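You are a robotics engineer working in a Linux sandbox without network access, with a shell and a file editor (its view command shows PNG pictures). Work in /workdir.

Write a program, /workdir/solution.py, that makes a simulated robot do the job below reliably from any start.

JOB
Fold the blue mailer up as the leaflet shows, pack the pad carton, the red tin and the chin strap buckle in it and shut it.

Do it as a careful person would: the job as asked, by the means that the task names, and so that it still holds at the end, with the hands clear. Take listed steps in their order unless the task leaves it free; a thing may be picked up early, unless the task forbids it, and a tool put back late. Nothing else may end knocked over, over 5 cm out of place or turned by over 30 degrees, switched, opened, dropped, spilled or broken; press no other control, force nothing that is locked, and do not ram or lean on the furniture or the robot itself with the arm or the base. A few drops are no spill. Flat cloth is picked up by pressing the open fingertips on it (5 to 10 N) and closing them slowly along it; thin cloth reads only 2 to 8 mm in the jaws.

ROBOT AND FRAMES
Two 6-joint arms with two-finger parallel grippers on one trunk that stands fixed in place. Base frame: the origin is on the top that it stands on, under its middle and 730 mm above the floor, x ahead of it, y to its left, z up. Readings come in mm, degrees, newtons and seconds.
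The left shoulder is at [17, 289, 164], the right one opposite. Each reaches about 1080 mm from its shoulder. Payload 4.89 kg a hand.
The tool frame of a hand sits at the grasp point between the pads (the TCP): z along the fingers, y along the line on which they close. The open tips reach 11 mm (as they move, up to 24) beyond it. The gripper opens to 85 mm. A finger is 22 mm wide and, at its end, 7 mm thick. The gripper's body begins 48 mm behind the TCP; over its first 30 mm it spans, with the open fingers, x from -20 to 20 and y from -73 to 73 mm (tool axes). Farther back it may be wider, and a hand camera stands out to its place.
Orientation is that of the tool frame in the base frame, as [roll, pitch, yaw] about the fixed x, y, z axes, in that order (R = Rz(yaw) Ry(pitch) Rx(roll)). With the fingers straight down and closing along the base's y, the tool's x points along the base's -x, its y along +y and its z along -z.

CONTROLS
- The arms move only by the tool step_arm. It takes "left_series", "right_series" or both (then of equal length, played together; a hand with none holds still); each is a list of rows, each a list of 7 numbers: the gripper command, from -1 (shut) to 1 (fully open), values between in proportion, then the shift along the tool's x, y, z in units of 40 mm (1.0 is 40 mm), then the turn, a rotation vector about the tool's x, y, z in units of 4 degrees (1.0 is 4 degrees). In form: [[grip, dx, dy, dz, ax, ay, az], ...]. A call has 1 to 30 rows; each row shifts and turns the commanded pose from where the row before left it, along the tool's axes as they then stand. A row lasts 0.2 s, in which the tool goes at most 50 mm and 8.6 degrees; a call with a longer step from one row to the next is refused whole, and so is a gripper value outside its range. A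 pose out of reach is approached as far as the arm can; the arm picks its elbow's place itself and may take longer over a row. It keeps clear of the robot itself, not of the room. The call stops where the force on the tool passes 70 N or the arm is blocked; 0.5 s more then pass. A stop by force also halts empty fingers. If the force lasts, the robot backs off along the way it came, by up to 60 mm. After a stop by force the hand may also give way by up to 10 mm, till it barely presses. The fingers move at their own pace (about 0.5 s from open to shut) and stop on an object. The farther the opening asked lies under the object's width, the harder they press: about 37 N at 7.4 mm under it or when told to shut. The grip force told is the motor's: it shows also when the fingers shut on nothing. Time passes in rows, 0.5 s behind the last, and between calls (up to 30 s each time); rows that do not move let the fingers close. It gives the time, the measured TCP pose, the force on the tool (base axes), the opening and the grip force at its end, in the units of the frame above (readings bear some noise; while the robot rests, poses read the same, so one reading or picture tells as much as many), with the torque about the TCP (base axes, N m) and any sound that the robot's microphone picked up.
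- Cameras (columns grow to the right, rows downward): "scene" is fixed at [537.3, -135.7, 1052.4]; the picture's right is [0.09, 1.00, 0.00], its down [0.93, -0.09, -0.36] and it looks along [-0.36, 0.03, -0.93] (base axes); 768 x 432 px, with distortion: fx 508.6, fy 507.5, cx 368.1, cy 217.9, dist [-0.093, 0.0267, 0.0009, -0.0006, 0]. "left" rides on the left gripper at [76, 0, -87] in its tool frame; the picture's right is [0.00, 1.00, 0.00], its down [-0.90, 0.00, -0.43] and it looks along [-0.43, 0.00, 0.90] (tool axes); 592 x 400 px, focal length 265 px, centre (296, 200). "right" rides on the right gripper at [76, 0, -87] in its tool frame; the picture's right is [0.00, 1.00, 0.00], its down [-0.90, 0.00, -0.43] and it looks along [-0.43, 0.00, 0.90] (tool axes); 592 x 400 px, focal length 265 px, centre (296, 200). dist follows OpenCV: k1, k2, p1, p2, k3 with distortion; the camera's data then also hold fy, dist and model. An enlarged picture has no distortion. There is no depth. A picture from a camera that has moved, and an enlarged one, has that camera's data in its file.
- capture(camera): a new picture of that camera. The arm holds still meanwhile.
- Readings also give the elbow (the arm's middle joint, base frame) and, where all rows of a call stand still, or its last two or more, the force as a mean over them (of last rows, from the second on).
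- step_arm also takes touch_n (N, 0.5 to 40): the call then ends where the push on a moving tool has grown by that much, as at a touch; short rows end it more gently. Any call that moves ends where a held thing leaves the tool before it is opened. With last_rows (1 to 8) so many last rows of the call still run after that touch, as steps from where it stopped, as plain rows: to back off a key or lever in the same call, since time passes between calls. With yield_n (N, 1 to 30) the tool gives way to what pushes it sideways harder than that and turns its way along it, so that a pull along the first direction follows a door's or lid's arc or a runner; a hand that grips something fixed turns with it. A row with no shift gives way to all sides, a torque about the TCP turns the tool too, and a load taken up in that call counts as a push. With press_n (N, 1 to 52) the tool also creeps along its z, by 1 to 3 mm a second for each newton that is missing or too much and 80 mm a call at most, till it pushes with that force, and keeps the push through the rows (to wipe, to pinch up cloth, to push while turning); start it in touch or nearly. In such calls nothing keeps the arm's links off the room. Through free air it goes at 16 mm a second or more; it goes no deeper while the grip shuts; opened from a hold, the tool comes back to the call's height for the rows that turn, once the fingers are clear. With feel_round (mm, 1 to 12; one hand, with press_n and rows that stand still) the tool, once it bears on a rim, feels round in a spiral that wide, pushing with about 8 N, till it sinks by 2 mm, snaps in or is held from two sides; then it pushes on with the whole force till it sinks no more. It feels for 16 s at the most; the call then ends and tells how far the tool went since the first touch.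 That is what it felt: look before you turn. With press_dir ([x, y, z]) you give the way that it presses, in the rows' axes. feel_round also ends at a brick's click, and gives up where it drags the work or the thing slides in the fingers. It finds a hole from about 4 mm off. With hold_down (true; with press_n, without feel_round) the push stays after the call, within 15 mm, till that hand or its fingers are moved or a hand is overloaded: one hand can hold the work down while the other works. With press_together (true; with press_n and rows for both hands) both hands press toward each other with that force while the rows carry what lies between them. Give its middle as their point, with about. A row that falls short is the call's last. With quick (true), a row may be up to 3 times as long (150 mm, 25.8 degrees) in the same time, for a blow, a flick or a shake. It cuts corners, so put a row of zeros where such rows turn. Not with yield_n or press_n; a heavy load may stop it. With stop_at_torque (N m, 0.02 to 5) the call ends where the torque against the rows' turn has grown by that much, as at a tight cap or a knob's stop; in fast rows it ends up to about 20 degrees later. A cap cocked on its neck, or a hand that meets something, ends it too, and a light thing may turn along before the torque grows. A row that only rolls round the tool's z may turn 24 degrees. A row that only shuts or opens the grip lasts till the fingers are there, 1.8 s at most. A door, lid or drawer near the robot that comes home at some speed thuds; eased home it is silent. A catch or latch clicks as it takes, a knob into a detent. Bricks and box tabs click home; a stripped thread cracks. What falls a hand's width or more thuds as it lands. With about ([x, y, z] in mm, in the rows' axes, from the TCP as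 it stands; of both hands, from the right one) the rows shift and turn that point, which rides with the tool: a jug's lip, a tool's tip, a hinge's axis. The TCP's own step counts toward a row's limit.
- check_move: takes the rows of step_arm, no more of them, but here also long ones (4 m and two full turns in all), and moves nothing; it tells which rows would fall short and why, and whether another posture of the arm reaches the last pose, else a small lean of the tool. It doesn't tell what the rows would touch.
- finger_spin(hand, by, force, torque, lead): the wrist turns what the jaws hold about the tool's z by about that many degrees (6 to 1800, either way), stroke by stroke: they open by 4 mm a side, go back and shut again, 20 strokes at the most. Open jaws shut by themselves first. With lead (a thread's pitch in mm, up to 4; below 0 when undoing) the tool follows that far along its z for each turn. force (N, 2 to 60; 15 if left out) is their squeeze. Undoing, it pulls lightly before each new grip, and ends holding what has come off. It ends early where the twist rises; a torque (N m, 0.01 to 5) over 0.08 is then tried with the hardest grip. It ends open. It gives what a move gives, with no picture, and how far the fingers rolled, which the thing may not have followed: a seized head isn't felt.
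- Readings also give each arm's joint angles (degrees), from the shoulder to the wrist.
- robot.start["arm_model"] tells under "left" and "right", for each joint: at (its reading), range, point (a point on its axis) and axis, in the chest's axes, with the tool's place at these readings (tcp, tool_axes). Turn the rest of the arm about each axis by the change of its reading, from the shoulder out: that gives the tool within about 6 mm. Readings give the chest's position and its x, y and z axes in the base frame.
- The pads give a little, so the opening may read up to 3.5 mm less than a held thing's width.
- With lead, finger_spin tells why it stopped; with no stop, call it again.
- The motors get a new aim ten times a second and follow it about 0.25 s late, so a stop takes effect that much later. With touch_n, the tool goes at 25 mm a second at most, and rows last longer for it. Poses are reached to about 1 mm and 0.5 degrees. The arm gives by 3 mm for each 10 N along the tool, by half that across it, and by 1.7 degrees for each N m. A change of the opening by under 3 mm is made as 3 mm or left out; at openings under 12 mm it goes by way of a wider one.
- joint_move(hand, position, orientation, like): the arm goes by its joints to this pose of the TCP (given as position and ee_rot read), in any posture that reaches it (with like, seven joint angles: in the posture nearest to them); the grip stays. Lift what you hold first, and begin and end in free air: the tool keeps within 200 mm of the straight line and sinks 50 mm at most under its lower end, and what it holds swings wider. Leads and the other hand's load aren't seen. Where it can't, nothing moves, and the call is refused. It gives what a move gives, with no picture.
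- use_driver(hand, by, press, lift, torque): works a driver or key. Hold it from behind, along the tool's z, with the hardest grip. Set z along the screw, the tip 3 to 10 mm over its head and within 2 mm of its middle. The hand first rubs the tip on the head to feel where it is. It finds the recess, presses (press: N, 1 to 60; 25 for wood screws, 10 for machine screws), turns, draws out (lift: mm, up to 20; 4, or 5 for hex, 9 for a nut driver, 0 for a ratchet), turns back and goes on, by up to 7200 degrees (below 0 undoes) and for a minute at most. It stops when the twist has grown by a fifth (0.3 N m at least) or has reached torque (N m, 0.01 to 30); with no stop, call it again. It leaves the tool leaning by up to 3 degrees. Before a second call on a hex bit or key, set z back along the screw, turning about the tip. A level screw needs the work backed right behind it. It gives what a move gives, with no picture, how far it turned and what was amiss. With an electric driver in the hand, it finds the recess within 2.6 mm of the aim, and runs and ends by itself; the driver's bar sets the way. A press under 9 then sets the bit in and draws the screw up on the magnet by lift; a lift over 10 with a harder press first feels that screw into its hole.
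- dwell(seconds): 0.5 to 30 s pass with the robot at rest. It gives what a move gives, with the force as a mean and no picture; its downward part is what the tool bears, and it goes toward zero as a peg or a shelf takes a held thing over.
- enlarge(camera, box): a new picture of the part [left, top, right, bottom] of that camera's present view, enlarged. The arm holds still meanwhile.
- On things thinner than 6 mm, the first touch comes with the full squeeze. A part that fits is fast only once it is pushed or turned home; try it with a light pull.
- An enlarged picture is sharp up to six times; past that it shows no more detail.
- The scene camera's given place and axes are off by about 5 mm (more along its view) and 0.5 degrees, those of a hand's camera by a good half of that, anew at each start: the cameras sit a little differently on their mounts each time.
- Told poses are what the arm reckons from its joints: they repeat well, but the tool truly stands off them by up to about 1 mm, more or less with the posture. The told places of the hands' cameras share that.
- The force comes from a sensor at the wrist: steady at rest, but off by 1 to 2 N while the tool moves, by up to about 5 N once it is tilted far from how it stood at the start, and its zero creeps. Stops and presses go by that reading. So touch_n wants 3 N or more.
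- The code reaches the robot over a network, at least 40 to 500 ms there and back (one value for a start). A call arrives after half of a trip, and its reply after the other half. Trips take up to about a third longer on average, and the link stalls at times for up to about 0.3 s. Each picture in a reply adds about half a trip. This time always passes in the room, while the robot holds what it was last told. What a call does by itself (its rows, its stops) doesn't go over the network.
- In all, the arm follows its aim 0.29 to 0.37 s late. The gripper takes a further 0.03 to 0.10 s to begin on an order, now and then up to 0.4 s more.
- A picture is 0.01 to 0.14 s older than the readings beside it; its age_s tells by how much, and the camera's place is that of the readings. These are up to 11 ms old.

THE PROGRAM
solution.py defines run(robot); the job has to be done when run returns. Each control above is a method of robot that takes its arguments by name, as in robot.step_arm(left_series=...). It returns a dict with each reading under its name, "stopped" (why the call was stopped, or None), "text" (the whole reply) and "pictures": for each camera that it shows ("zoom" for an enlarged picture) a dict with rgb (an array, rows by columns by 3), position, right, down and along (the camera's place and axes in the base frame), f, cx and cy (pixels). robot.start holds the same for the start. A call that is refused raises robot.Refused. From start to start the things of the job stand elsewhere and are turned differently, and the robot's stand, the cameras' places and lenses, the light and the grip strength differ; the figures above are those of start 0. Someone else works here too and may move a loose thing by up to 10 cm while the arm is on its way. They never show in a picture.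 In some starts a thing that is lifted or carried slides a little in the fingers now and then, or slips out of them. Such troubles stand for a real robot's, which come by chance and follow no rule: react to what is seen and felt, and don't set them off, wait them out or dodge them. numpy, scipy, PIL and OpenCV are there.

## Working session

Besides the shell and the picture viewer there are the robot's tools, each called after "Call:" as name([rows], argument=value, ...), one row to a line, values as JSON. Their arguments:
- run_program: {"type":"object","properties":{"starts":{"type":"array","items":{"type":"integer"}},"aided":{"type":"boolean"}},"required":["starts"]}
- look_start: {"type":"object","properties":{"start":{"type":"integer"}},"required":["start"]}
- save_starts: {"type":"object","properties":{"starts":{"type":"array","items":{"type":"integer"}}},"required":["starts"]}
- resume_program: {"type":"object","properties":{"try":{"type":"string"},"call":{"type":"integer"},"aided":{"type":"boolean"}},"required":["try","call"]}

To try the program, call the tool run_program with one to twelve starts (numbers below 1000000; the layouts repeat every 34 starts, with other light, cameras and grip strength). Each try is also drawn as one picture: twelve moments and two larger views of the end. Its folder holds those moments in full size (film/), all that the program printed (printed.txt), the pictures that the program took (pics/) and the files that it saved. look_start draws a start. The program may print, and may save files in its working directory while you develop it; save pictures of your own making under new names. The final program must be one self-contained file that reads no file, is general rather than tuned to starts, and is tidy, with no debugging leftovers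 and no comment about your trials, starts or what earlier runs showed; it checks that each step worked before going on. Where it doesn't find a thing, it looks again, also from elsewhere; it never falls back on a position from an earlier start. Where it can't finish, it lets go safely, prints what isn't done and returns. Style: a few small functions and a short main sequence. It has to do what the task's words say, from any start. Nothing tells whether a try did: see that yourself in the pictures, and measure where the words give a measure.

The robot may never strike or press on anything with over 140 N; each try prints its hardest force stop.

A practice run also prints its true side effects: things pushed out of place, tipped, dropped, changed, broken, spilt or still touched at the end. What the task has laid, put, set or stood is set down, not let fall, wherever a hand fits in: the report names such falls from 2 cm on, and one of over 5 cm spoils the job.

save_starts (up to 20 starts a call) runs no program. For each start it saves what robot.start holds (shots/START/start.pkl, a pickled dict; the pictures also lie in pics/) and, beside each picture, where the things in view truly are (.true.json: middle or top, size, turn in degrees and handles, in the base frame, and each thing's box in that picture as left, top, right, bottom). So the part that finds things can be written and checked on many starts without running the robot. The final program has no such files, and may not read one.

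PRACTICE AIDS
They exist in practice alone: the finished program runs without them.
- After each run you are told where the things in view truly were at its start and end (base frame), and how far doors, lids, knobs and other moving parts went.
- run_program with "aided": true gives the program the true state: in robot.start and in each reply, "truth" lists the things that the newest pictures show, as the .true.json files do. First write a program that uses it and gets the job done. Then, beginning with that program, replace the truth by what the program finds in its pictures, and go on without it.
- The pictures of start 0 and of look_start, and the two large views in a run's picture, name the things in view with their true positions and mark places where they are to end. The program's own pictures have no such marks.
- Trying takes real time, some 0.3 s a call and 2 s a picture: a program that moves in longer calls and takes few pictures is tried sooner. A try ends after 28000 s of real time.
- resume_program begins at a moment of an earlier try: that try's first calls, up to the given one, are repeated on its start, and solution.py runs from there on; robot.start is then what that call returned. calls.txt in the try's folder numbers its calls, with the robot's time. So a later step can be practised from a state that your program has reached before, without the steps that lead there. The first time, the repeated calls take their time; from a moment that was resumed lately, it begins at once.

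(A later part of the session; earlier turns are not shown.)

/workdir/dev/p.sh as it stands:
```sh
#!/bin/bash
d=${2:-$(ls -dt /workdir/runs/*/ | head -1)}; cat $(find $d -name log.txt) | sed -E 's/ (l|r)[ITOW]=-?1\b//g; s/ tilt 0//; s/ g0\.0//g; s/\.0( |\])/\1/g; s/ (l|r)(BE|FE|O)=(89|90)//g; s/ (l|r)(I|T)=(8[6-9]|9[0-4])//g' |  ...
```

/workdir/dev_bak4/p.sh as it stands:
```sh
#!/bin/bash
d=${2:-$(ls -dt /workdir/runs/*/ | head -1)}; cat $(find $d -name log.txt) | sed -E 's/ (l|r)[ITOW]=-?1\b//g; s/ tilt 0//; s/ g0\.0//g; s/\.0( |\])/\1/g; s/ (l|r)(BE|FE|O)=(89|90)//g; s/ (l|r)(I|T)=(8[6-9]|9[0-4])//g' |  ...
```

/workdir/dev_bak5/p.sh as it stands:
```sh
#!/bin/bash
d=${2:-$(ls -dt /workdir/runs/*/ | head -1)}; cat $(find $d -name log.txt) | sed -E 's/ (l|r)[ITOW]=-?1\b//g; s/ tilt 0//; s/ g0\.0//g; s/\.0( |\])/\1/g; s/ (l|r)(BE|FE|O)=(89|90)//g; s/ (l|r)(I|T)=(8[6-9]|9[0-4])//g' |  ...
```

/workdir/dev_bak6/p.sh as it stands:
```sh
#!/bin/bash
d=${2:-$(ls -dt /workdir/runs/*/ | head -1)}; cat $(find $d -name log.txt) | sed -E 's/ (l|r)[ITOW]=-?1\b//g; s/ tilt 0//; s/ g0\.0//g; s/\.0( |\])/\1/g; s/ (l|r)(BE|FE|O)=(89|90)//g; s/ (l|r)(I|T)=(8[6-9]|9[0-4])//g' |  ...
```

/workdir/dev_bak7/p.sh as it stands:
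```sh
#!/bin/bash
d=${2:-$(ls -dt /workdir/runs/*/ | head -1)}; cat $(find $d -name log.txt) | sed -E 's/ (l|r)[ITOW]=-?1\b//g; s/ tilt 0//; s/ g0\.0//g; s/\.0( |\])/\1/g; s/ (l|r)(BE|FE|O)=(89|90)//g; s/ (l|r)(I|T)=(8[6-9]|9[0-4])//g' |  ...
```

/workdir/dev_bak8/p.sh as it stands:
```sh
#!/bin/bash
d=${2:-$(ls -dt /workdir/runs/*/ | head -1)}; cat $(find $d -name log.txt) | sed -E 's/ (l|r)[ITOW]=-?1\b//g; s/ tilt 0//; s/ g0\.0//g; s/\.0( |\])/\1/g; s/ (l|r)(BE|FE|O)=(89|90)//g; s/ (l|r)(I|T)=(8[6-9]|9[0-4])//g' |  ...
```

Call:
run_program(starts=[276,289,303,304,294,274], aided=true)

```text
start 276: the program ran to its end; ended at 1106 s after 417 calls; force stops 0; side effects: none; picture: runs/067_start276/film.png
truly, at the start (base frame, mm): blue mailer middle [232.0, 57.0, 2.0], turned 78.0 degrees; pad carton middle [59.0, -234.0, 9.0], turned -86.0 degrees; blue mailer inside top [228.0, 58.0, 3.0], turned 78.0 degrees; red tin middle [330.0, 318.0, 9.0], turned 106.0 degrees; vice jaw middle [430.0, 552.0, 240.0], slid to -0.0 (shut 0.0, open 80.0); vice screw bar middle [430.0, 478.0, 216.0], turned to -0.0 degrees (shut 0.0, open 200.0); blue mailer front wall middle [318.0, 39.0, 2.0], turned to 0.0 degrees (shut 90.0, open 0.0); blue mailer right front ear middle [340.0, 152.0, 2.0], turned to -0.0 degrees (shut 90.0, open 0.0); sanding block middle [760.0, 678.0, 185.0], turned -6.0 degrees; blue mailer left front ear middle [293.0, -73.0, 2.0], turned to -0.0 degrees (shut 90.0, open 0.0); masking tape middle [665.0, 838.0, 183.0], turned -90.0 degrees; blue mailer right outer wall middle [258.0, 179.0, 2.0], turned to -0.0 degrees (shut 90.0, open 0.0); blue mailer right inner wall middle [272.0, 247.0, 2.0], turned to 0.0 degrees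 (shut 90.0, open 0.0); blue mailer left outer wall middle [206.0, -65.0, 2.0], turned to -0.0 degrees (shut 90.0, open 0.0); left finishing bench drawer middle [721.0, 746.0, 48.0], slid to 0.0 (shut 0.0, open 415.0); blue mailer left wall top middle [199.0, -99.0, 2.0], turned to 0.0 degrees (shut 90.0, open 0.0)
truly, at the end (base frame, mm): blue mailer middle [310.0, -51.0, 2.0], turned -76.0 degrees; pad carton middle [320.0, -102.0, 12.0], turned 19.0 degrees; blue mailer inside top [313.0, -50.0, 3.0], turned -76.0 degrees; red tin middle [314.0, 8.0, 12.0], turned 58.0 degrees; chin strap buckle middle [299.0, -43.0, 11.0], turned 14.0 degrees; vice screw bar middle [430.0, 478.0, 216.0], turned to -0.0 degrees (shut 0.0, open 200.0); vice jaw middle [430.0, 552.0, 240.0], slid to -0.0 (shut 0.0, open 80.0); blue mailer right wall top middle [331.0, -139.0, 65.0], turned to 87.3 degrees (shut 90.0, open 0.0); blue mailer right outer wall middle [332.0, -142.0, 33.0], turned to 89.6 degrees (shut 90.0, open 0.0); blue mailer right lid wing middle [330.0, -130.0, 39.0], turned to 90.4 degrees (shut 90.0, open 0.0); blue mailer right inner wall middle [330.0, -135.0, 34.0], turned to 92.0 degrees (shut 90.0, open 0.0); blue mailer right front ear middle [300.0, -146.0, 32.0], turned to 89.5 degrees (shut 90.0, open 0.0); blue mailer lid middle [310.0, -51.0, 62.0], turned to 91.4 degrees (shut 90.0, open 0.0); blue mailer back wall middle [364.0, -38.0, 33.0], turned to 90.9 degrees (shut 90.0, open 0.0); blue mailer left wall top middle [288.0, 37.0, 65.0], turned to 87.0 degrees (shut 90.0, open 0.0); blue mailer tuck flap middle [257.0, -64.0, 32.0], turned to 88.1 degrees (shut 90.0, open 0.0)
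truly, parts that move: vice jaw slides from 0 (shut) to 80 (open) mm: -0 at the start, -0 to -0 on the way, -0 at the end; vice screw bar turns from 0 (shut) to 200 (open) degrees: -0 at the start, -0 to -0 on the way, -0 at the end; blue mailer front wall turns from 90 (shut) to 0 (open) degrees: 0 at the start, 0 to 146.2 on the way, 89.4 at the end; blue mailer right front ear turns from 90 (shut) to 0 (open) degrees: -0 at the start, -27.2 to 144.7 on the way, 89.5 at the end; blue mailer left front ear turns from 90 (shut) to 0 (open) degrees: -0 at the start, -27.2 to 145.1 on the way, 89.5 at the end; blue mailer right outer wall turns from 90 (shut) to 0 (open) degrees: -0 at the start, -0 to 90.4 on the way, 89.6 at the end; blue mailer right inner wall turns from 90 (shut) to 0 (open) degrees: 0 at the start, 0 to 109.9 on the way, 92 at the end; blue mailer left outer wall turns from 90 (shut) to 0 (open) degrees: -0 at the start, -0 to 90.4 on the way, 89.6 at the end
Interrupted: injected
Interrupted: injected
The mailer is folded, packed and shut.

start 289: the program ran to its end; ended at 1331 s after 489 calls; force stops 0; side effects: none; picture: runs/067_start289/film.png
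truly, at the start (base frame, mm): blue mailer middle [258.0, -18.0, 2.0], turned 94.0 degrees; pad carton middle [251.0, -311.0, 9.0], turned 13.0 degrees; blue mailer inside top [254.0, -19.0, 3.0], turned 94.0 degrees; red tin middle [336.0, 246.0, 9.0], turned 89.0 degrees; chin strap buckle middle [177.0, 287.0, 8.0], turned 32.0 degrees; vice screw bar middle [430.0, 478.0, 216.0], turned to -0.0 degrees (shut 0.0, open 200.0); vice jaw middle [430.0, 552.0, 240.0], slid to -0.0 (shut 0.0, open 80.0); blue mailer left front ear middle [353.0, -127.0, 2.0], turned to -0.0 degrees (shut 90.0, open 0.0); sanding block middle [760.0, 678.0, 185.0], turned -6.0 degrees; blue mailer front wall middle [346.0, -12.0, 2.0], turned to 0.0 degrees (shut 90.0, open 0.0); blue mailer left outer wall middle [267.0, -143.0, 2.0], turned to -0.0 degrees (shut 90.0, open 0.0); blue mailer left wall top middle [269.0, -178.0, 2.0], turned to 0.0 degrees (shut 90.0, open 0.0); blue mailer left inner wall middle [272.0, -212.0, 2.0], turned to 0.0 degrees (shut 90.0, open 0.0); blue mailer right front ear middle [337.0, 102.0, 2.0], turned to -0.0 degrees (shut 90.0, open 0.0)
truly, at the end (base frame, mm): blue mailer middle [308.0, -51.0, 2.0], turned -76.0 degrees; pad carton middle [316.0, -103.0, 12.0], turned -166.0 degrees; blue mailer inside top [312.0, -50.0, 3.0], turned -76.0 degrees; red tin middle [321.0, 9.0, 12.0], turned -63.0 degrees; chin strap buckle middle [297.0, -42.0, 11.0], turned -167.0 degrees; vice screw bar middle [430.0, 478.0, 216.0], turned to -0.0 degrees (shut 0.0, open 200.0); vice jaw middle [430.0, 552.0, 240.0], slid to -0.0 (shut 0.0, open 80.0); blue mailer right wall top middle [330.0, -139.0, 65.0], turned to 89.7 degrees (shut 90.0, open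 0.0); blue mailer right outer wall middle [330.0, -142.0, 33.0], turned to 89.6 degrees (shut 90.0, open 0.0); blue mailer right lid wing middle [329.0, -130.0, 39.0], turned to 91.5 degrees (shut 90.0, open 0.0); blue mailer right inner wall middle [329.0, -135.0, 34.0], turned to 89.7 degrees (shut 90.0, open 0.0); blue mailer right front ear middle [299.0, -146.0, 32.0], turned to 89.5 degrees (shut 90.0, open 0.0); blue mailer lid middle [308.0, -51.0, 62.0], turned to 91.4 degrees (shut 90.0, open 0.0); blue mailer back wall middle [362.0, -38.0, 33.0], turned to 90.9 degrees (shut 90.0, open 0.0); blue mailer left wall top middle [286.0, 36.0, 64.0], turned to 91.6 degrees (shut 90.0, open 0.0); blue mailer tuck flap middle [256.0, -64.0, 32.0], turned to 88.2 degrees (shut 90.0, open 0.0)
truly, parts that move: vice screw bar turns from 0 (shut) to 200 (open) degrees: -0 at the start, -0 to -0 on the way, -0 at the end; vice jaw slides from 0 (shut) to 80 (open) mm: -0 at the start, -0 to -0 on the way, -0 at the end; blue mailer left front ear turns from 90 (shut) to 0 (open) degrees: -0 at the start, -25.5 to 144.8 on the way, 89.5 at the end; blue mailer front wall turns from 90 (shut) to 0 (open) degrees: 0 at the start, 0 to 145.7 on the way, 89.4 at the end; blue mailer left outer wall turns from 90 (shut) to 0 (open) degrees: -0 at the start, -0 to 90.4 on the way, 89.6 at the end; blue mailer left wall top turns from 90 (shut) to 0 (open) degrees: 0 at the start, -0.7 to 99.6 on the way, 91.6 at the end; blue mailer left inner wall turns from 90 (shut) to 0 (open) degrees: 0 at the start, 0 to 106.7 on the way, 87.8 at the end; blue mailer right front ear turns from 90 (shut) to 0 (open) degrees: -0 at the start, -25.5 to 145.8 on the way, 89.5 at the end
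Interrupted: injected
Interrupted: injected
The mailer is folded, packed and shut.

start 303: the program ran to its end; ended at 1099 s after 476 calls; force stops 2, the hardest at 90 N; side effects: none; picture: runs/067_start303/film.png
truly, at the start (base frame, mm): blue mailer middle [280.0, -154.0, 2.0], turned 71.0 degrees; pad carton middle [280.0, -492.0, 9.0], turned -48.0 degrees; blue mailer inside top [276.0, -152.0, 3.0], turned 71.0 degrees; red tin middle [316.0, 119.0, 9.0], turned 178.0 degrees; chin strap buckle middle [149.0, 129.0, 8.0], turned -116.0 degrees; blue mailer right front ear middle [400.0, -74.0, 2.0], turned to -0.0 degrees (shut 90.0, open 0.0); blue mailer right inner wall middle [344.0, 30.0, 2.0], turned to 0.0 degrees (shut 90.0, open 0.0); blue mailer right wall top middle [333.0, -3.0, 2.0], turned to 0.0 degrees (shut 90.0, open 0.0); blue mailer right outer wall middle [321.0, -36.0, 2.0], turned to -0.0 degrees (shut 90.0, open 0.0); blue mailer left front ear middle [323.0, -291.0, 2.0], turned to -0.0 degrees (shut 90.0, open 0.0); blue mailer front wall middle [362.0, -183.0, 2.0], turned to 0.0 degrees (shut 90.0, open 0.0); vice screw bar middle [430.0, 378.0, 216.0], turned to -0.0 degrees (shut 0.0, open 200.0); blue mailer left inner wall middle [215.0, -337.0, 2.0], turned to 0.0 degrees (shut 90.0, open 0.0); blue mailer left wall top middle [227.0, -304.0, 2.0], turned to 0.0 degrees (shut 90.0, open 0.0); blue mailer left outer wall middle [238.0, -271.0, 2.0], turned to -0.0 degrees (shut 90.0, open 0.0); blue mailer right back ear middle [236.0, -16.0, 2.0], turned to 0.0 degrees (shut 90.0, open 0.0)
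truly, at the end (base frame, mm): blue mailer middle [310.0, -50.0, 2.0], turned -58.0 degrees; pad carton middle [344.0, -94.0, 12.0], turned -141.0 degrees; blue mailer inside top [313.0, -48.0, 3.0], turned -58.0 degrees; red tin middle [333.0, -26.0, 12.0], turned -70.0 degrees; chin strap buckle middle [297.0, -70.0, 11.0], turned -155.0 degrees; vice screw bar middle [430.0, 378.0, 216.0], turned to -0.0 degrees (shut 0.0, open 200.0); blue mailer tuck flap middle [370.0, -13.0, 183.0], turned to 75.3 degrees (shut 90.0, open 0.0); blue mailer lid middle [373.0, -11.0, 116.0], turned to -20.7 degrees (shut 90.0, open 0.0); blue mailer right lid wing middle [434.0, -95.0, 114.0], turned to -18.7 degrees (shut 90.0, open 0.0); blue mailer left lid wing middle [311.0, 47.0, 124.0], turned to 90.4 degrees (shut 90.0, open 0.0); blue mailer right wall top middle [358.0, -127.0, 65.0], turned to 85.0 degrees (shut 90.0, open 0.0); blue mailer right inner wall middle [356.0, -124.0, 34.0], turned to 94.3 degrees (shut 90.0, open 0.0); blue mailer right outer wall middle [359.0, -130.0, 33.0], turned to 89.6 degrees (shut 90.0, open 0.0); blue mailer back wall middle [357.0, -21.0, 33.0], turned to 90.6 degrees (shut 90.0, open 0.0); blue mailer right front ear middle [331.0, -144.0, 32.0], turned to 89.5 degrees (shut 90.0, open 0.0); blue mailer left wall top middle [262.0, 26.0, 65.0], turned to 84.3 degrees (shut 90.0, open 0.0)
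truly, parts that move: blue mailer right front ear turns from 90 (shut) to 0 (open) degrees: -0 at the start, -19.3 to 143 on the way, 89.5 at the end; blue mailer right inner wall turns from 90 (shut) to 0 (open) degrees: 0 at the start, 0 to 110.2 on the way, 94.3 at the end; blue mailer right wall top turns from 90 (shut) to 0 (open) degrees: 0 at the start, 0 to 98.9 on the way, 85 at the end; blue mailer right outer wall turns from 90 (shut) to 0 (open) degrees: -0 at the start, -0 to 90.4 on the way, 89.6 at the end; blue mailer left front ear turns from 90 (shut) to 0 (open) degrees: -0 at the start, -19.3 to 142.4 on the way, 89.5 at the end; blue mailer front wall turns from 90 (shut) to 0 (open) degrees: 0 at the start, 0 to 144.5 on the way, 89.1 at the end; vice screw bar turns from 0 (shut) to 200 (open) degrees: -0 at the start, -0 to -0 on the way, -0 at the end; blue mailer left inner wall turns from 90 (shut) to 0 (open) degrees: 0 at the start, 0 to 106.7 on the way, 95 at the end
Interrupted: injected
Interrupted: injected
Drawing the right hand back: stopped in row 5 (left hand): the force on the tool passed its limit at 80 N (the readings are from after the stop); the commanded pose is now the measured one
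Drawing the right hand back: stopped in row 3 (left hand): the force on the tool passed its limit at 90 N (the readings are from after the stop); the commanded pose is now the measured one
Stopped: the fold does not show. Not done: folding the tuck, folding a wing, shutting the lid

start 304: the program ran to its end; ended at 1017 s after 438 calls; force stops 0; side effects: none; picture: runs/067_start304/film.png
truly, at the start (base frame, mm): blue mailer middle [287.0, -54.0, 2.0], turned 97.0 degrees; pad carton middle [216.0, -365.0, 9.0], turned -136.0 degrees; red tin middle [156.0, 158.0, 9.0], turned -5.0 degrees; chin strap buckle middle [2.0, 209.0, 8.0], turned -143.0 degrees; blue mailer right front ear middle [358.0, 71.0, 2.0], turned to -0.0 degrees (shut 90.0, open 0.0); blue mailer left front ear middle [387.0, -157.0, 2.0], turned to -0.0 degrees (shut 90.0, open 0.0); blue mailer left inner wall middle [311.0, -247.0, 2.0], turned to 0.0 degrees (shut 90.0, open 0.0)
truly, at the end (base frame, mm): blue mailer middle [309.0, -50.0, 2.0], turned -76.0 degrees; pad carton middle [326.0, -97.0, 12.0], turned 21.0 degrees; blue mailer inside top [313.0, -49.0, 3.0], turned -76.0 degrees; red tin middle [315.0, 10.0, 12.0], turned -20.0 degrees; chin strap buckle middle [296.0, -42.0, 11.0], turned 15.0 degrees; blue mailer right wall top middle [331.0, -137.0, 65.0], turned to 88.1 degrees (shut 90.0, open 0.0); blue mailer right lid wing middle [328.0, -130.0, 44.0], turned to 90.6 degrees (shut 90.0, open 0.0); blue mailer right outer wall middle [332.0, -141.0, 33.0], turned to 89.6 degrees (shut 90.0, open 0.0); blue mailer right inner wall middle [330.0, -134.0, 34.0], turned to 91.3 degrees (shut 90.0, open 0.0); blue mailer right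 front ear middle [300.0, -145.0, 32.0], turned to 89.5 degrees (shut 90.0, open 0.0); blue mailer lid middle [310.0, -50.0, 68.0], turned to 85.5 degrees (shut 90.0, open 0.0); blue mailer left wall top middle [287.0, 38.0, 65.0], turned to 87.4 degrees (shut 90.0, open 0.0); blue mailer back wall middle [363.0, -36.0, 33.0], turned to 91.2 degrees (shut 90.0, open 0.0); blue mailer tuck flap middle [257.0, -63.0, 43.0], turned to 93.8 degrees (shut 90.0, open 0.0); blue mailer left outer wall middle [286.0, 41.0, 33.0], turned to 89.6 degrees (shut 90.0, open 0.0); blue mailer left lid wing middle [288.0, 28.0, 45.0], turned to 92.0 degrees (shut 90.0, open 0.0)
truly, parts that move: blue mailer right front ear turns from 90 (shut) to 0 (open) degrees: -0 at the start, -24.6 to 143.7 on the way, 89.5 at the end; blue mailer left front ear turns from 90 (shut) to 0 (open) degrees: -0 at the start, -24.6 to 143.6 on the way, 89.5 at the end; blue mailer left inner wall turns from 90 (shut) to 0 (open) degrees: 0 at the start, 0 to 108.2 on the way, 91.9 at the end; blue mailer left wall top turns from 90 (shut) to 0 (open) degrees: 0 at the start, -0.7 to 99.5 on the way, 87.4 at the end; blue mailer left outer wall turns from 90 (shut) to 0 (open) degrees: -0 at the start, -0 to 90.4 on the way, 89.6 at the end; blue mailer right inner wall turns from 90 (shut) to 0 (open) degrees: 0 at the start, 0 to 108.8 on the way, 91.3 at the end; blue mailer right wall top turns from 90 (shut) to 0 (open) degrees: 0 at the start, 0 to 98.8 on the way, 88.1 at the end; blue mailer right outer wall turns from 90 (shut) to 0 (open) degrees: -0 at the start, -0 to 90.4 on the way, 89.6 at the end
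Interrupted: injected
Interrupted: injected
The mailer is folded, packed and shut.

start 294: the program ran to its end; ended at 415 s after 179 calls; force stops 0; side effects: none; picture: runs/067_start294/film.png
truly, at the start (base frame, mm): blue mailer middle [198.0, -20.0, 2.0], turned 117.0 degrees; pad carton middle [247.0, -378.0, 9.0], turned -39.0 degrees; blue mailer inside top [194.0, -22.0, 3.0], turned 117.0 degrees; red tin middle [230.0, 256.0, 9.0], turned 10.0 degrees; chin strap buckle middle [132.0, 266.0, 8.0], turned -173.0 degrees; vice screw bar middle [380.0, 528.0, 216.0], turned to -0.0 degrees (shut 0.0, open 200.0)
truly, at the end (base frame, mm): blue mailer middle [815.0, -29.0, -642.0], turned -151.0 degrees; pad carton middle [247.0, -378.0, 9.0], turned -39.0 degrees; blue mailer inside top [813.0, -26.0, -639.0], turned -151.0 degrees; red tin middle [237.0, 280.0, 9.0], turned 10.0 degrees; chin strap buckle middle [132.0, 266.0, 8.0], turned -173.0 degrees
truly, parts that move: vice screw bar turns from 0 (shut) to 200 (open) degrees: -0 at the start, -0 to -0 on the way, -0 at the end; blue mailer left inner wall turns from 90 (shut) to 0 (open) degrees: 0 at the start, 0 to 0.9 on the way, 0.6 at the end; blue mailer left wall top turns from 90 (shut) to 0 (open) degrees: 0 at the start, -0.8 to 0 on the way, -0.7 at the end; blue mailer right front ear turns from 90 (shut) to 0 (open) degrees: -0 at the start, -23.5 to -0 on the way, -10.1 at the end; blue mailer front wall turns from 90 (shut) to 0 (open) degrees: 0 at the start, 0 to 145 on the way, 67.3 at the end; blue mailer right outer wall turns from 90 (shut) to 0 (open) degrees: -0 at the start, -0 to 0.1 on the way, 0 at the end; blue mailer right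 wall top turns from 90 (shut) to 0 (open) degrees: 0 at the start, 0 to 0 on the way, 0 at the end; blue mailer right inner wall turns from 90 (shut) to 0 (open) degrees: 0 at the start, 0 to 0 on the way, 0 at the end
Interrupted: injected
solution.py:1347: RuntimeWarning: Mean of empty slice.
  log(f"#{arms.robot.n} {'CHECK' if angles else 'LOOK'} {hand[0]} t={arms.now['t']:.0f} mv {moved and round(moved,1)} {box.agrees.mean():.2f}/{len(box.agrees)} {e} |",arms.robot.parts())
  ret = ret.dtype.type(ret / rcount)
Interrupted: the mailer is not where it should be
Stopped: the mailer is not where it should be. Not done: raising the back wall, turning ears in, turning ears in, rolling the right wall in, rolling the left wall in, packing the pad carton, packing the red tin, packing the chin strap buckle, folding a wing, folding the tuck, folding a wing, shutting the lid

start 274: the program ran to its end; ended at 990 s after 423 calls; force stops 0; side effects: none; picture: runs/067_start274/film.png
truly, at the start (base frame, mm): blue mailer middle [228.0, -16.0, 2.0], turned 87.0 degrees; pad carton middle [262.0, -329.0, 9.0], turned -100.0 degrees; blue mailer inside top [224.0, -16.0, 3.0], turned 87.0 degrees; red tin middle [214.0, 319.0, 9.0], turned 8.0 degrees; chin strap buckle middle [90.0, 266.0, 8.0], turned 80.0 degrees; vice screw bar middle [430.0, 478.0, 216.0], turned to -0.0 degrees (shut 0.0, open 200.0); vice jaw middle [430.0, 552.0, 240.0], slid to -0.0 (shut 0.0, open 80.0); blue mailer left front ear middle [309.0, -135.0, 2.0], turned to -0.0 degrees (shut 90.0, open 0.0); blue mailer front wall middle [315.0, -20.0, 2.0], turned to 0.0 degrees (shut 90.0, open 0.0); blue mailer right front ear middle [319.0, 95.0, 2.0], turned to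 -0.0 degrees (shut 90.0, open 0.0)
truly, at the end (base frame, mm): blue mailer middle [309.0, -51.0, 2.0], turned -76.0 degrees; pad carton middle [318.0, -103.0, 12.0], turned 18.0 degrees; blue mailer inside top [312.0, -50.0, 3.0], turned -76.0 degrees; red tin middle [315.0, 9.0, 12.0], turned -118.0 degrees; chin strap buckle middle [298.0, -42.0, 11.0], turned -166.0 degrees; vice screw bar middle [430.0, 478.0, 216.0], turned to -0.0 degrees (shut 0.0, open 200.0); vice jaw middle [430.0, 552.0, 240.0], slid to -0.0 (shut 0.0, open 80.0); blue mailer right wall top middle [331.0, -138.0, 65.0], turned to 86.7 degrees (shut 90.0, open 0.0); blue mailer right outer wall middle [331.0, -141.0, 33.0], turned to 89.6 degrees (shut 90.0, open 0.0); blue mailer right lid wing middle [330.0, -130.0, 39.0], turned to 90.4 degrees (shut 90.0, open 0.0); blue mailer right inner wall middle [330.0, -134.0, 34.0], turned to 92.6 degrees (shut 90.0, open 0.0); blue mailer right front ear middle [300.0, -146.0, 32.0], turned to 89.5 degrees (shut 90.0, open 0.0); blue mailer lid middle [309.0, -51.0, 62.0], turned to 91.4 degrees (shut 90.0, open 0.0); blue mailer back wall middle [363.0, -37.0, 33.0], turned to 90.9 degrees (shut 90.0, open 0.0); blue mailer left wall top middle [286.0, 37.0, 65.0], turned to 89.4 degrees (shut 90.0, open 0.0); blue mailer tuck flap middle [256.0, -64.0, 32.0], turned to 88.1 degrees (shut 90.0, open 0.0)
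truly, parts that move: vice screw bar turns from 0 (shut) to 200 (open) degrees: -0 at the start, -0 to -0 on the way, -0 at the end; vice jaw slides from 0 (shut) to 80 (open) mm: -0 at the start, -0 to -0 on the way, -0 at the end; blue mailer left front ear turns from 90 (shut) to 0 (open) degrees: -0 at the start, -26.6 to 145.2 on the way, 89.5 at the end; blue mailer front wall turns from 90 (shut) to 0 (open) degrees: 0 at the start, 0 to 146.1 on the way, 89.3 at the end; blue mailer right front ear turns from 90 (shut) to 0 (open) degrees: -0 at the start, -26.6 to 144.8 on the way, 89.5 at the end; blue mailer right inner wall turns from 90 (shut) to 0 (open) degrees: 0 at the start, 0 to 109.4 on the way, 92.6 at the end; blue mailer right wall top turns from 90 (shut) to 0 (open) degrees: 0 at the start, 0 to 96.3 on the way, 86.7 at the end; blue mailer right outer wall turns from 90 (shut) to 0 (open) degrees: -0 at the start, -0 to 91.2 on the way, 89.6 at the end
Interrupted: injected
Interrupted: injected
Interrupted: injected
The mailer is folded, packed and shut.
```

```bash
cd /workdir && for s in 294 303 304; do echo "--- $s"; dev/p.sh 200 runs/067_start$s | awk '/INJECT/{n++} {L[NR]=$0} /INJECT/{last=NR} END{for(i=last-4;i<=last+16&&i<=NR;i++)print L[i]}' | sed -E 's/; the commanded.*//'; done
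```

```text
--- 294
== raising the back wall
#70 gripped t=159 r[-27.9 -58.5 31.7] F[-0.6 -0.7 0.1] g2.8 | M[196 -24 2] 115 F=86 lFE=-10 rFE=-10
  MOVED 71 blue mailer [196.0, -24.0, 2] 115 -> [274.0, -59.0, 2] -10 0
#76 LOOK r t=176 mv 1.8 0.83/264 err [1 -0.3] -0.1 | M[273 -61 2] -72 F=84 lFE=-10 rFE=-10
INJECT 89 overfold 3 M[273 -61 2] -72 B=142 F=80 lBE=-7 lFE=-10 rBE=-7
PRINT Interrupted: injected
#97 CHECK r t=232 mv 3.5 0.88/232 err [1.2 0.1] -0 back=72:48/52 be=-3:10/13 be=-3:10/13 | M[272 -60 2] -73 B=72 F=80 lid=1 rBE=-1 rFE=-10
#99 CHECK r t=233 mv 3.2 0.62/271 err [1.3 -0.2] -0 back=91:8/80 be=-8:3/11 be=-11:4/13 | M[272 -60 2] -73 B=72 F=80 lid=1 rBE=-1 rFE=-10
#101 LOOK r t=235 mv 3.1 0.60/258 err [1.4 -0.3] -0 | M[272 -60 2] -73 B=72 F=80 lid=1 rBE=-1 rFE=-10
  MOVED 106 blue mailer [272.0, -60.0, 2] -73 -> [276.0, -55.0, 2] -69 0
  MOVED 114 blue mailer [276.0, -56.0, 2] -69 -> [270.0, -58.0, 2] -71 0
#124 CHECK r t=308 mv 7.6 0.45/239 err [0.7 -0.7] -0.2 back=86:4/64 be=-20:3/13 be=-20:2/13 | M[269 -58 2] -71 B=98 F=67 rBE=-41 rFE=-10 rW=32
#126 CHECK r t=310 mv 7.9 0.52/228 err [0.4 -0.8] -0.2 back=90:3/70 be=-10:4/11 be=-19:0/9 | M[269 -58 2] -71 B=98 F=67 rBE=-41 rFE=-10 rW=32
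#128 LOOK r t=311 mv 7.5 0.48/221 err [0.8 -0.9] -0.2 | M[269 -58 2] -71 B=98 F=67 rBE=-41 rFE=-10 rW=32
  MOVED 129 blue mailer [269.0, -58.0, 2] -71 -> [815.0, -29.0, -642] -151 120
  HEARD 129 thud
#151 CHECK r t=385 mv None nan/0 err [-545.2 -29.9] 79.8  | M[815 -29 -642] -151 tilt 120 
#153 CHECK r t=386 mv None nan/0 err [-545.2 -29.9] 79.8  | M[815 -29 -642] -151 tilt 120 
#155 LOOK r t=388 mv None nan/0 err [-545.2 -29.9] 79.8 | M[815 -29 -642] -151 tilt 120 
#157 LOOK r t=390 mv None nan/0 err [-545.2 -29.9] 79.8 | M[815 -29 -642] -151 tilt 120 
#159 LOOK r t=392 mv None nan/0 err [-545.2 -29.9] 79.8 | M[815 -29 -642] -151 tilt 120 
--- 303
  MOVED 353 red tin [361.0, -21.0, 12] -31 -> [299.0, 11.0, 12] 38 0
  MOVED 353 chin strap buckle [309.0, -37.0, 11] 143 -> [296.0, -44.0, 11] -147 0
#356 LOOK r t=855 mv 2.1 0.74/109 err [0.1 0.5] 0.3 | M[310 -49 2] -58 B=90 F=89
#360 tuck gripped t=865 r[51.2 63.5 194.9] F[0.7 -1.7 -4.3] g3.1 | M[310 -49 2] -58 B=90 F=89 lid=-3 tuck flap=1
INJECT 361 fold_tuck 3 M[311 -49 2] -58 F=89 tuck flap=120
PRINT Interrupted: injected
  MOVED 362 blue mailer [311.0, -49.0, 2] -58 -> [338.0, -89.0, 32] -83 16
  MOVED 362 pad carton [336.0, -95.0, 12] -145 -> [340.0, -147.0, 27] -172 16
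  MOVED 362 red tin [300.0, 11.0, 12] 38 -> [344.0, -70.0, 48] 8 16
  MOVED 362 chin strap buckle [297.0, -44.0, 11] -147 -> [317.0, -109.0, 35] -173 16
  STOP 362 stopped in row 5 (left hand): the force on the tool passed its limit at 80 N (the readings are from after the stop)
PRINT Drawing the right hand back: stopped in row 5 (left hand): the force on the tool passed its limit at 80 N (the readings are from after the stop)
  MOVED 363 blue mailer [338.0, -89.0, 32] -83 -> [352.0, -105.0, 41] -86 19
  MOVED 363 pad carton [340.0, -147.0, 27] -172 -> [352.0, -164.0, 33] -176 19
  MOVED 363 red tin [344.0, -70.0, 48] 8 -> [359.0, -88.0, 58] 5 19
  MOVED 363 chin strap buckle [317.0, -109.0, 35] -173 -> [330.0, -124.0, 42] -176 19
  STOP 363 stopped in row 3 (left hand): the force on the tool passed its limit at 90 N (the readings are from after the stop)
PRINT Drawing the right hand back: stopped in row 3 (left hand): the force on the tool passed its limit at 90 N (the readings are from after the stop)
  MOVED 364 blue mailer [352.0, -105.0, 41] -86 -> [362.0, -121.0, 51] -90 23
  MOVED 364 pad carton [352.0, -164.0, 33] -176 -> [357.0, -179.0, 40] 178 23
  MOVED 364 red tin [359.0, -88.0, 58] 5 -> [370.0, -106.0, 69] -1 23
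--- 304
#418 LOOK l t=968 mv 2 0.96/166 err [1.2 0.6] 0.2 | M[309 -49 2] -76 B=90 lW=92 lid=-1 rW=91 tuck flap=67
#421 ridge held t=976 l[-96.3 -14.9 63.5] F[-3.7 -4.6 33.8] r[292.2 48.4 250.8] F[0 0.2 1.1] | M[309 -49 2] -76 B=90 F=89 lW=92 lid=-1 rW=91 tuck flap=67
#423 LOOK r t=978 mv 0.9 0.95/159 err [1.4 -0.3] 0.2 | M[309 -49 2] -76 B=90 F=89 lW=92 lid=-1 rW=91 tuck flap=67
#426 over t=986 r[15 53.3 177.9] F[0.3 0.3 0.2] g49.9 | M[310 -49 2] -76 B=90 F=89 lW=92 lid=-1 rW=91 tuck flap=67
INJECT 428 shut_lid 2 M[310 -50 2] -76 F=89 lW=92 lid=86 rW=91 tuck flap=94
PRINT Interrupted: injected
#436 CHECK r t=1013 mv 4.9 0.64/129 err [-2.8 -0.6] 0.4 front=90:24/25 lid=90:23/23 | M[309 -50 2] -76 B=91 lW=92 lid=86 rW=91 tuck flap=94
PRINT The mailer is folded, packed and shut.
real 909.5493574142456 1017.2
067_start304
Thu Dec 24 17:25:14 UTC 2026
```

View /workdir/runs/067_start294/film.png

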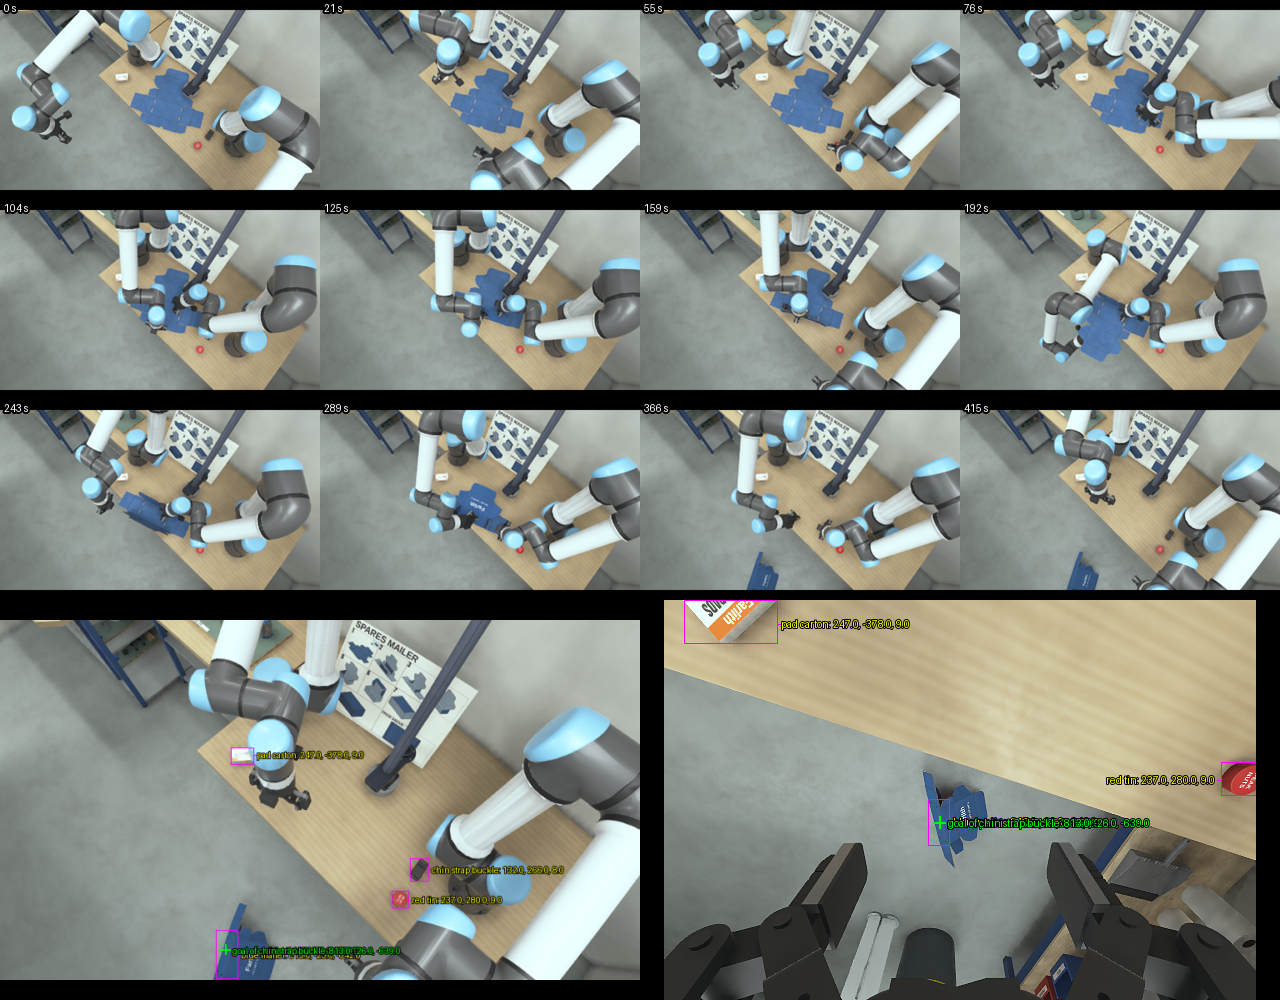

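```bash
cd /workdir && grep -h " pressed t" runs/06[46]_*/log.txt | awk '{print $4,$5,$6,$7,$8,$9}' | sed -E 's/r\[[^ ]+ [^ ]+ //' | paste - - | cut -c1-100; grep -h " down t" runs/066_*/log.txt | cut -c1-170 | head -4
```

```text
61.1] F[0.5 -1.5 6.3]	60.9] F[1.7 -3.4 13.9]
61.2] F[1.0 -2.4 6.8]	61.0] F[1.6 -4.1 12.9]
65.9] F[-0.1 0.3 1.7]	61.2] F[1.4 -2.3 11.9]
65.1] F[0.1 -0.5 1.8]	61.4] F[2.0 -2.4 11.6]
65.2] F[-0.2 0.8 1.9]	61.1] F[-1.0 0.2 10.8]
63.6] F[-0.6 0.0 1.3]	61.0] F[1.0 -2.9 11.0]
66.9] F[-1.0 -1.1 2.2]	61.1] F[0.8 -3.0 11.1]
69.2] F[1.0 -0.2 3.0]	61.4] F[2.2 -3.3 11.9]
68.8] F[0.4 -0.8 2.7]	61.1] F[2.2 -3.1 11.9]
68.5] F[0.1 0.7 2.2]	60.7] F[1.2 -2.3 11.4]
67.3] F[-0.4 0.5 2.6]	61.3] F[1.0 -1.5 11.7]
64.9] F[0.7 -0.9 1.7]	61.3] F[1.6 -3.5 11.5]
67.8] F[-0.2 -0.7 2.0]	61.3] F[1.7 -3.4 11.9]
66.3] F[-0.6 0.2 2.4]	61.3] F[0.9 -2.0 11.4]
65.5] F[0.7 0.4 1.3]	60.9] F[2.4 -2.3 11.0]
64.4] F[-0.2 -1.3 1.4]	61.2] F[1.2 -4.1 11.6]
64.8] F[0.3 0.4 1.4]	61.3] F[1.8 -1.5 12.2]
63.9] F[-0.1 0.8 1.7]	61.6] F[1.7 -2.4 11.4]
65.0] F[-0.3 -0.0 2.1]	61.3] F[1.7 -2.8 11.6]
65.6] F[0.0 -0.2 2.2]	61.3] F[2.2 -2.8 11.8]
65.4] F[-0.7 -1.4 0.8]	61.4] F[1.5 -0.5 11.0]
#372 down t=918 r[16.1 -56.2 70.3] F[-1.2 1.0 2.9] g50.7 | M[308.0 -51.0 2.0] -76.0 tilt 0 F=89 lBE=90 lFE=90 lI=90 lO=90 lT=89 lW=91 lid=85 rT=88 rW=92 tuck flap=94
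#450 down t=1118 r[15.1 -57.0 70.1] F[-0.6 1.7 2.0] g50.8 | M[308.0 -50.0 2.0] -76.0 tilt 0 F=89 lBE=90 lFE=90 lI=92 lO=90 lT=88 lW=90 lid=86 rT=86 rW=92 tuck flap=93
#400 down t=923 r[14.5 -56.2 69.8] F[0.1 0.3 1.7] g50.1 | M[308.0 -51.0 2.0] -76.0 tilt 0 F=89 lBE=90 lFE=90 lI=91 lO=90 lT=88 lW=91 lid=86 rT=87 rW=91 tuck flap=94
#407 down t=1137 r[15.0 -57.0 71.3] F[-0.4 1.0 3.4] g50.3 | M[309.0 -50.0 2.0] -76.0 tilt 0 F=90 lBE=90 lFE=90 lI=92 lO=90 lT=88 lW=91 lid=85 rT=85 rW=92 tuck flap=94
```

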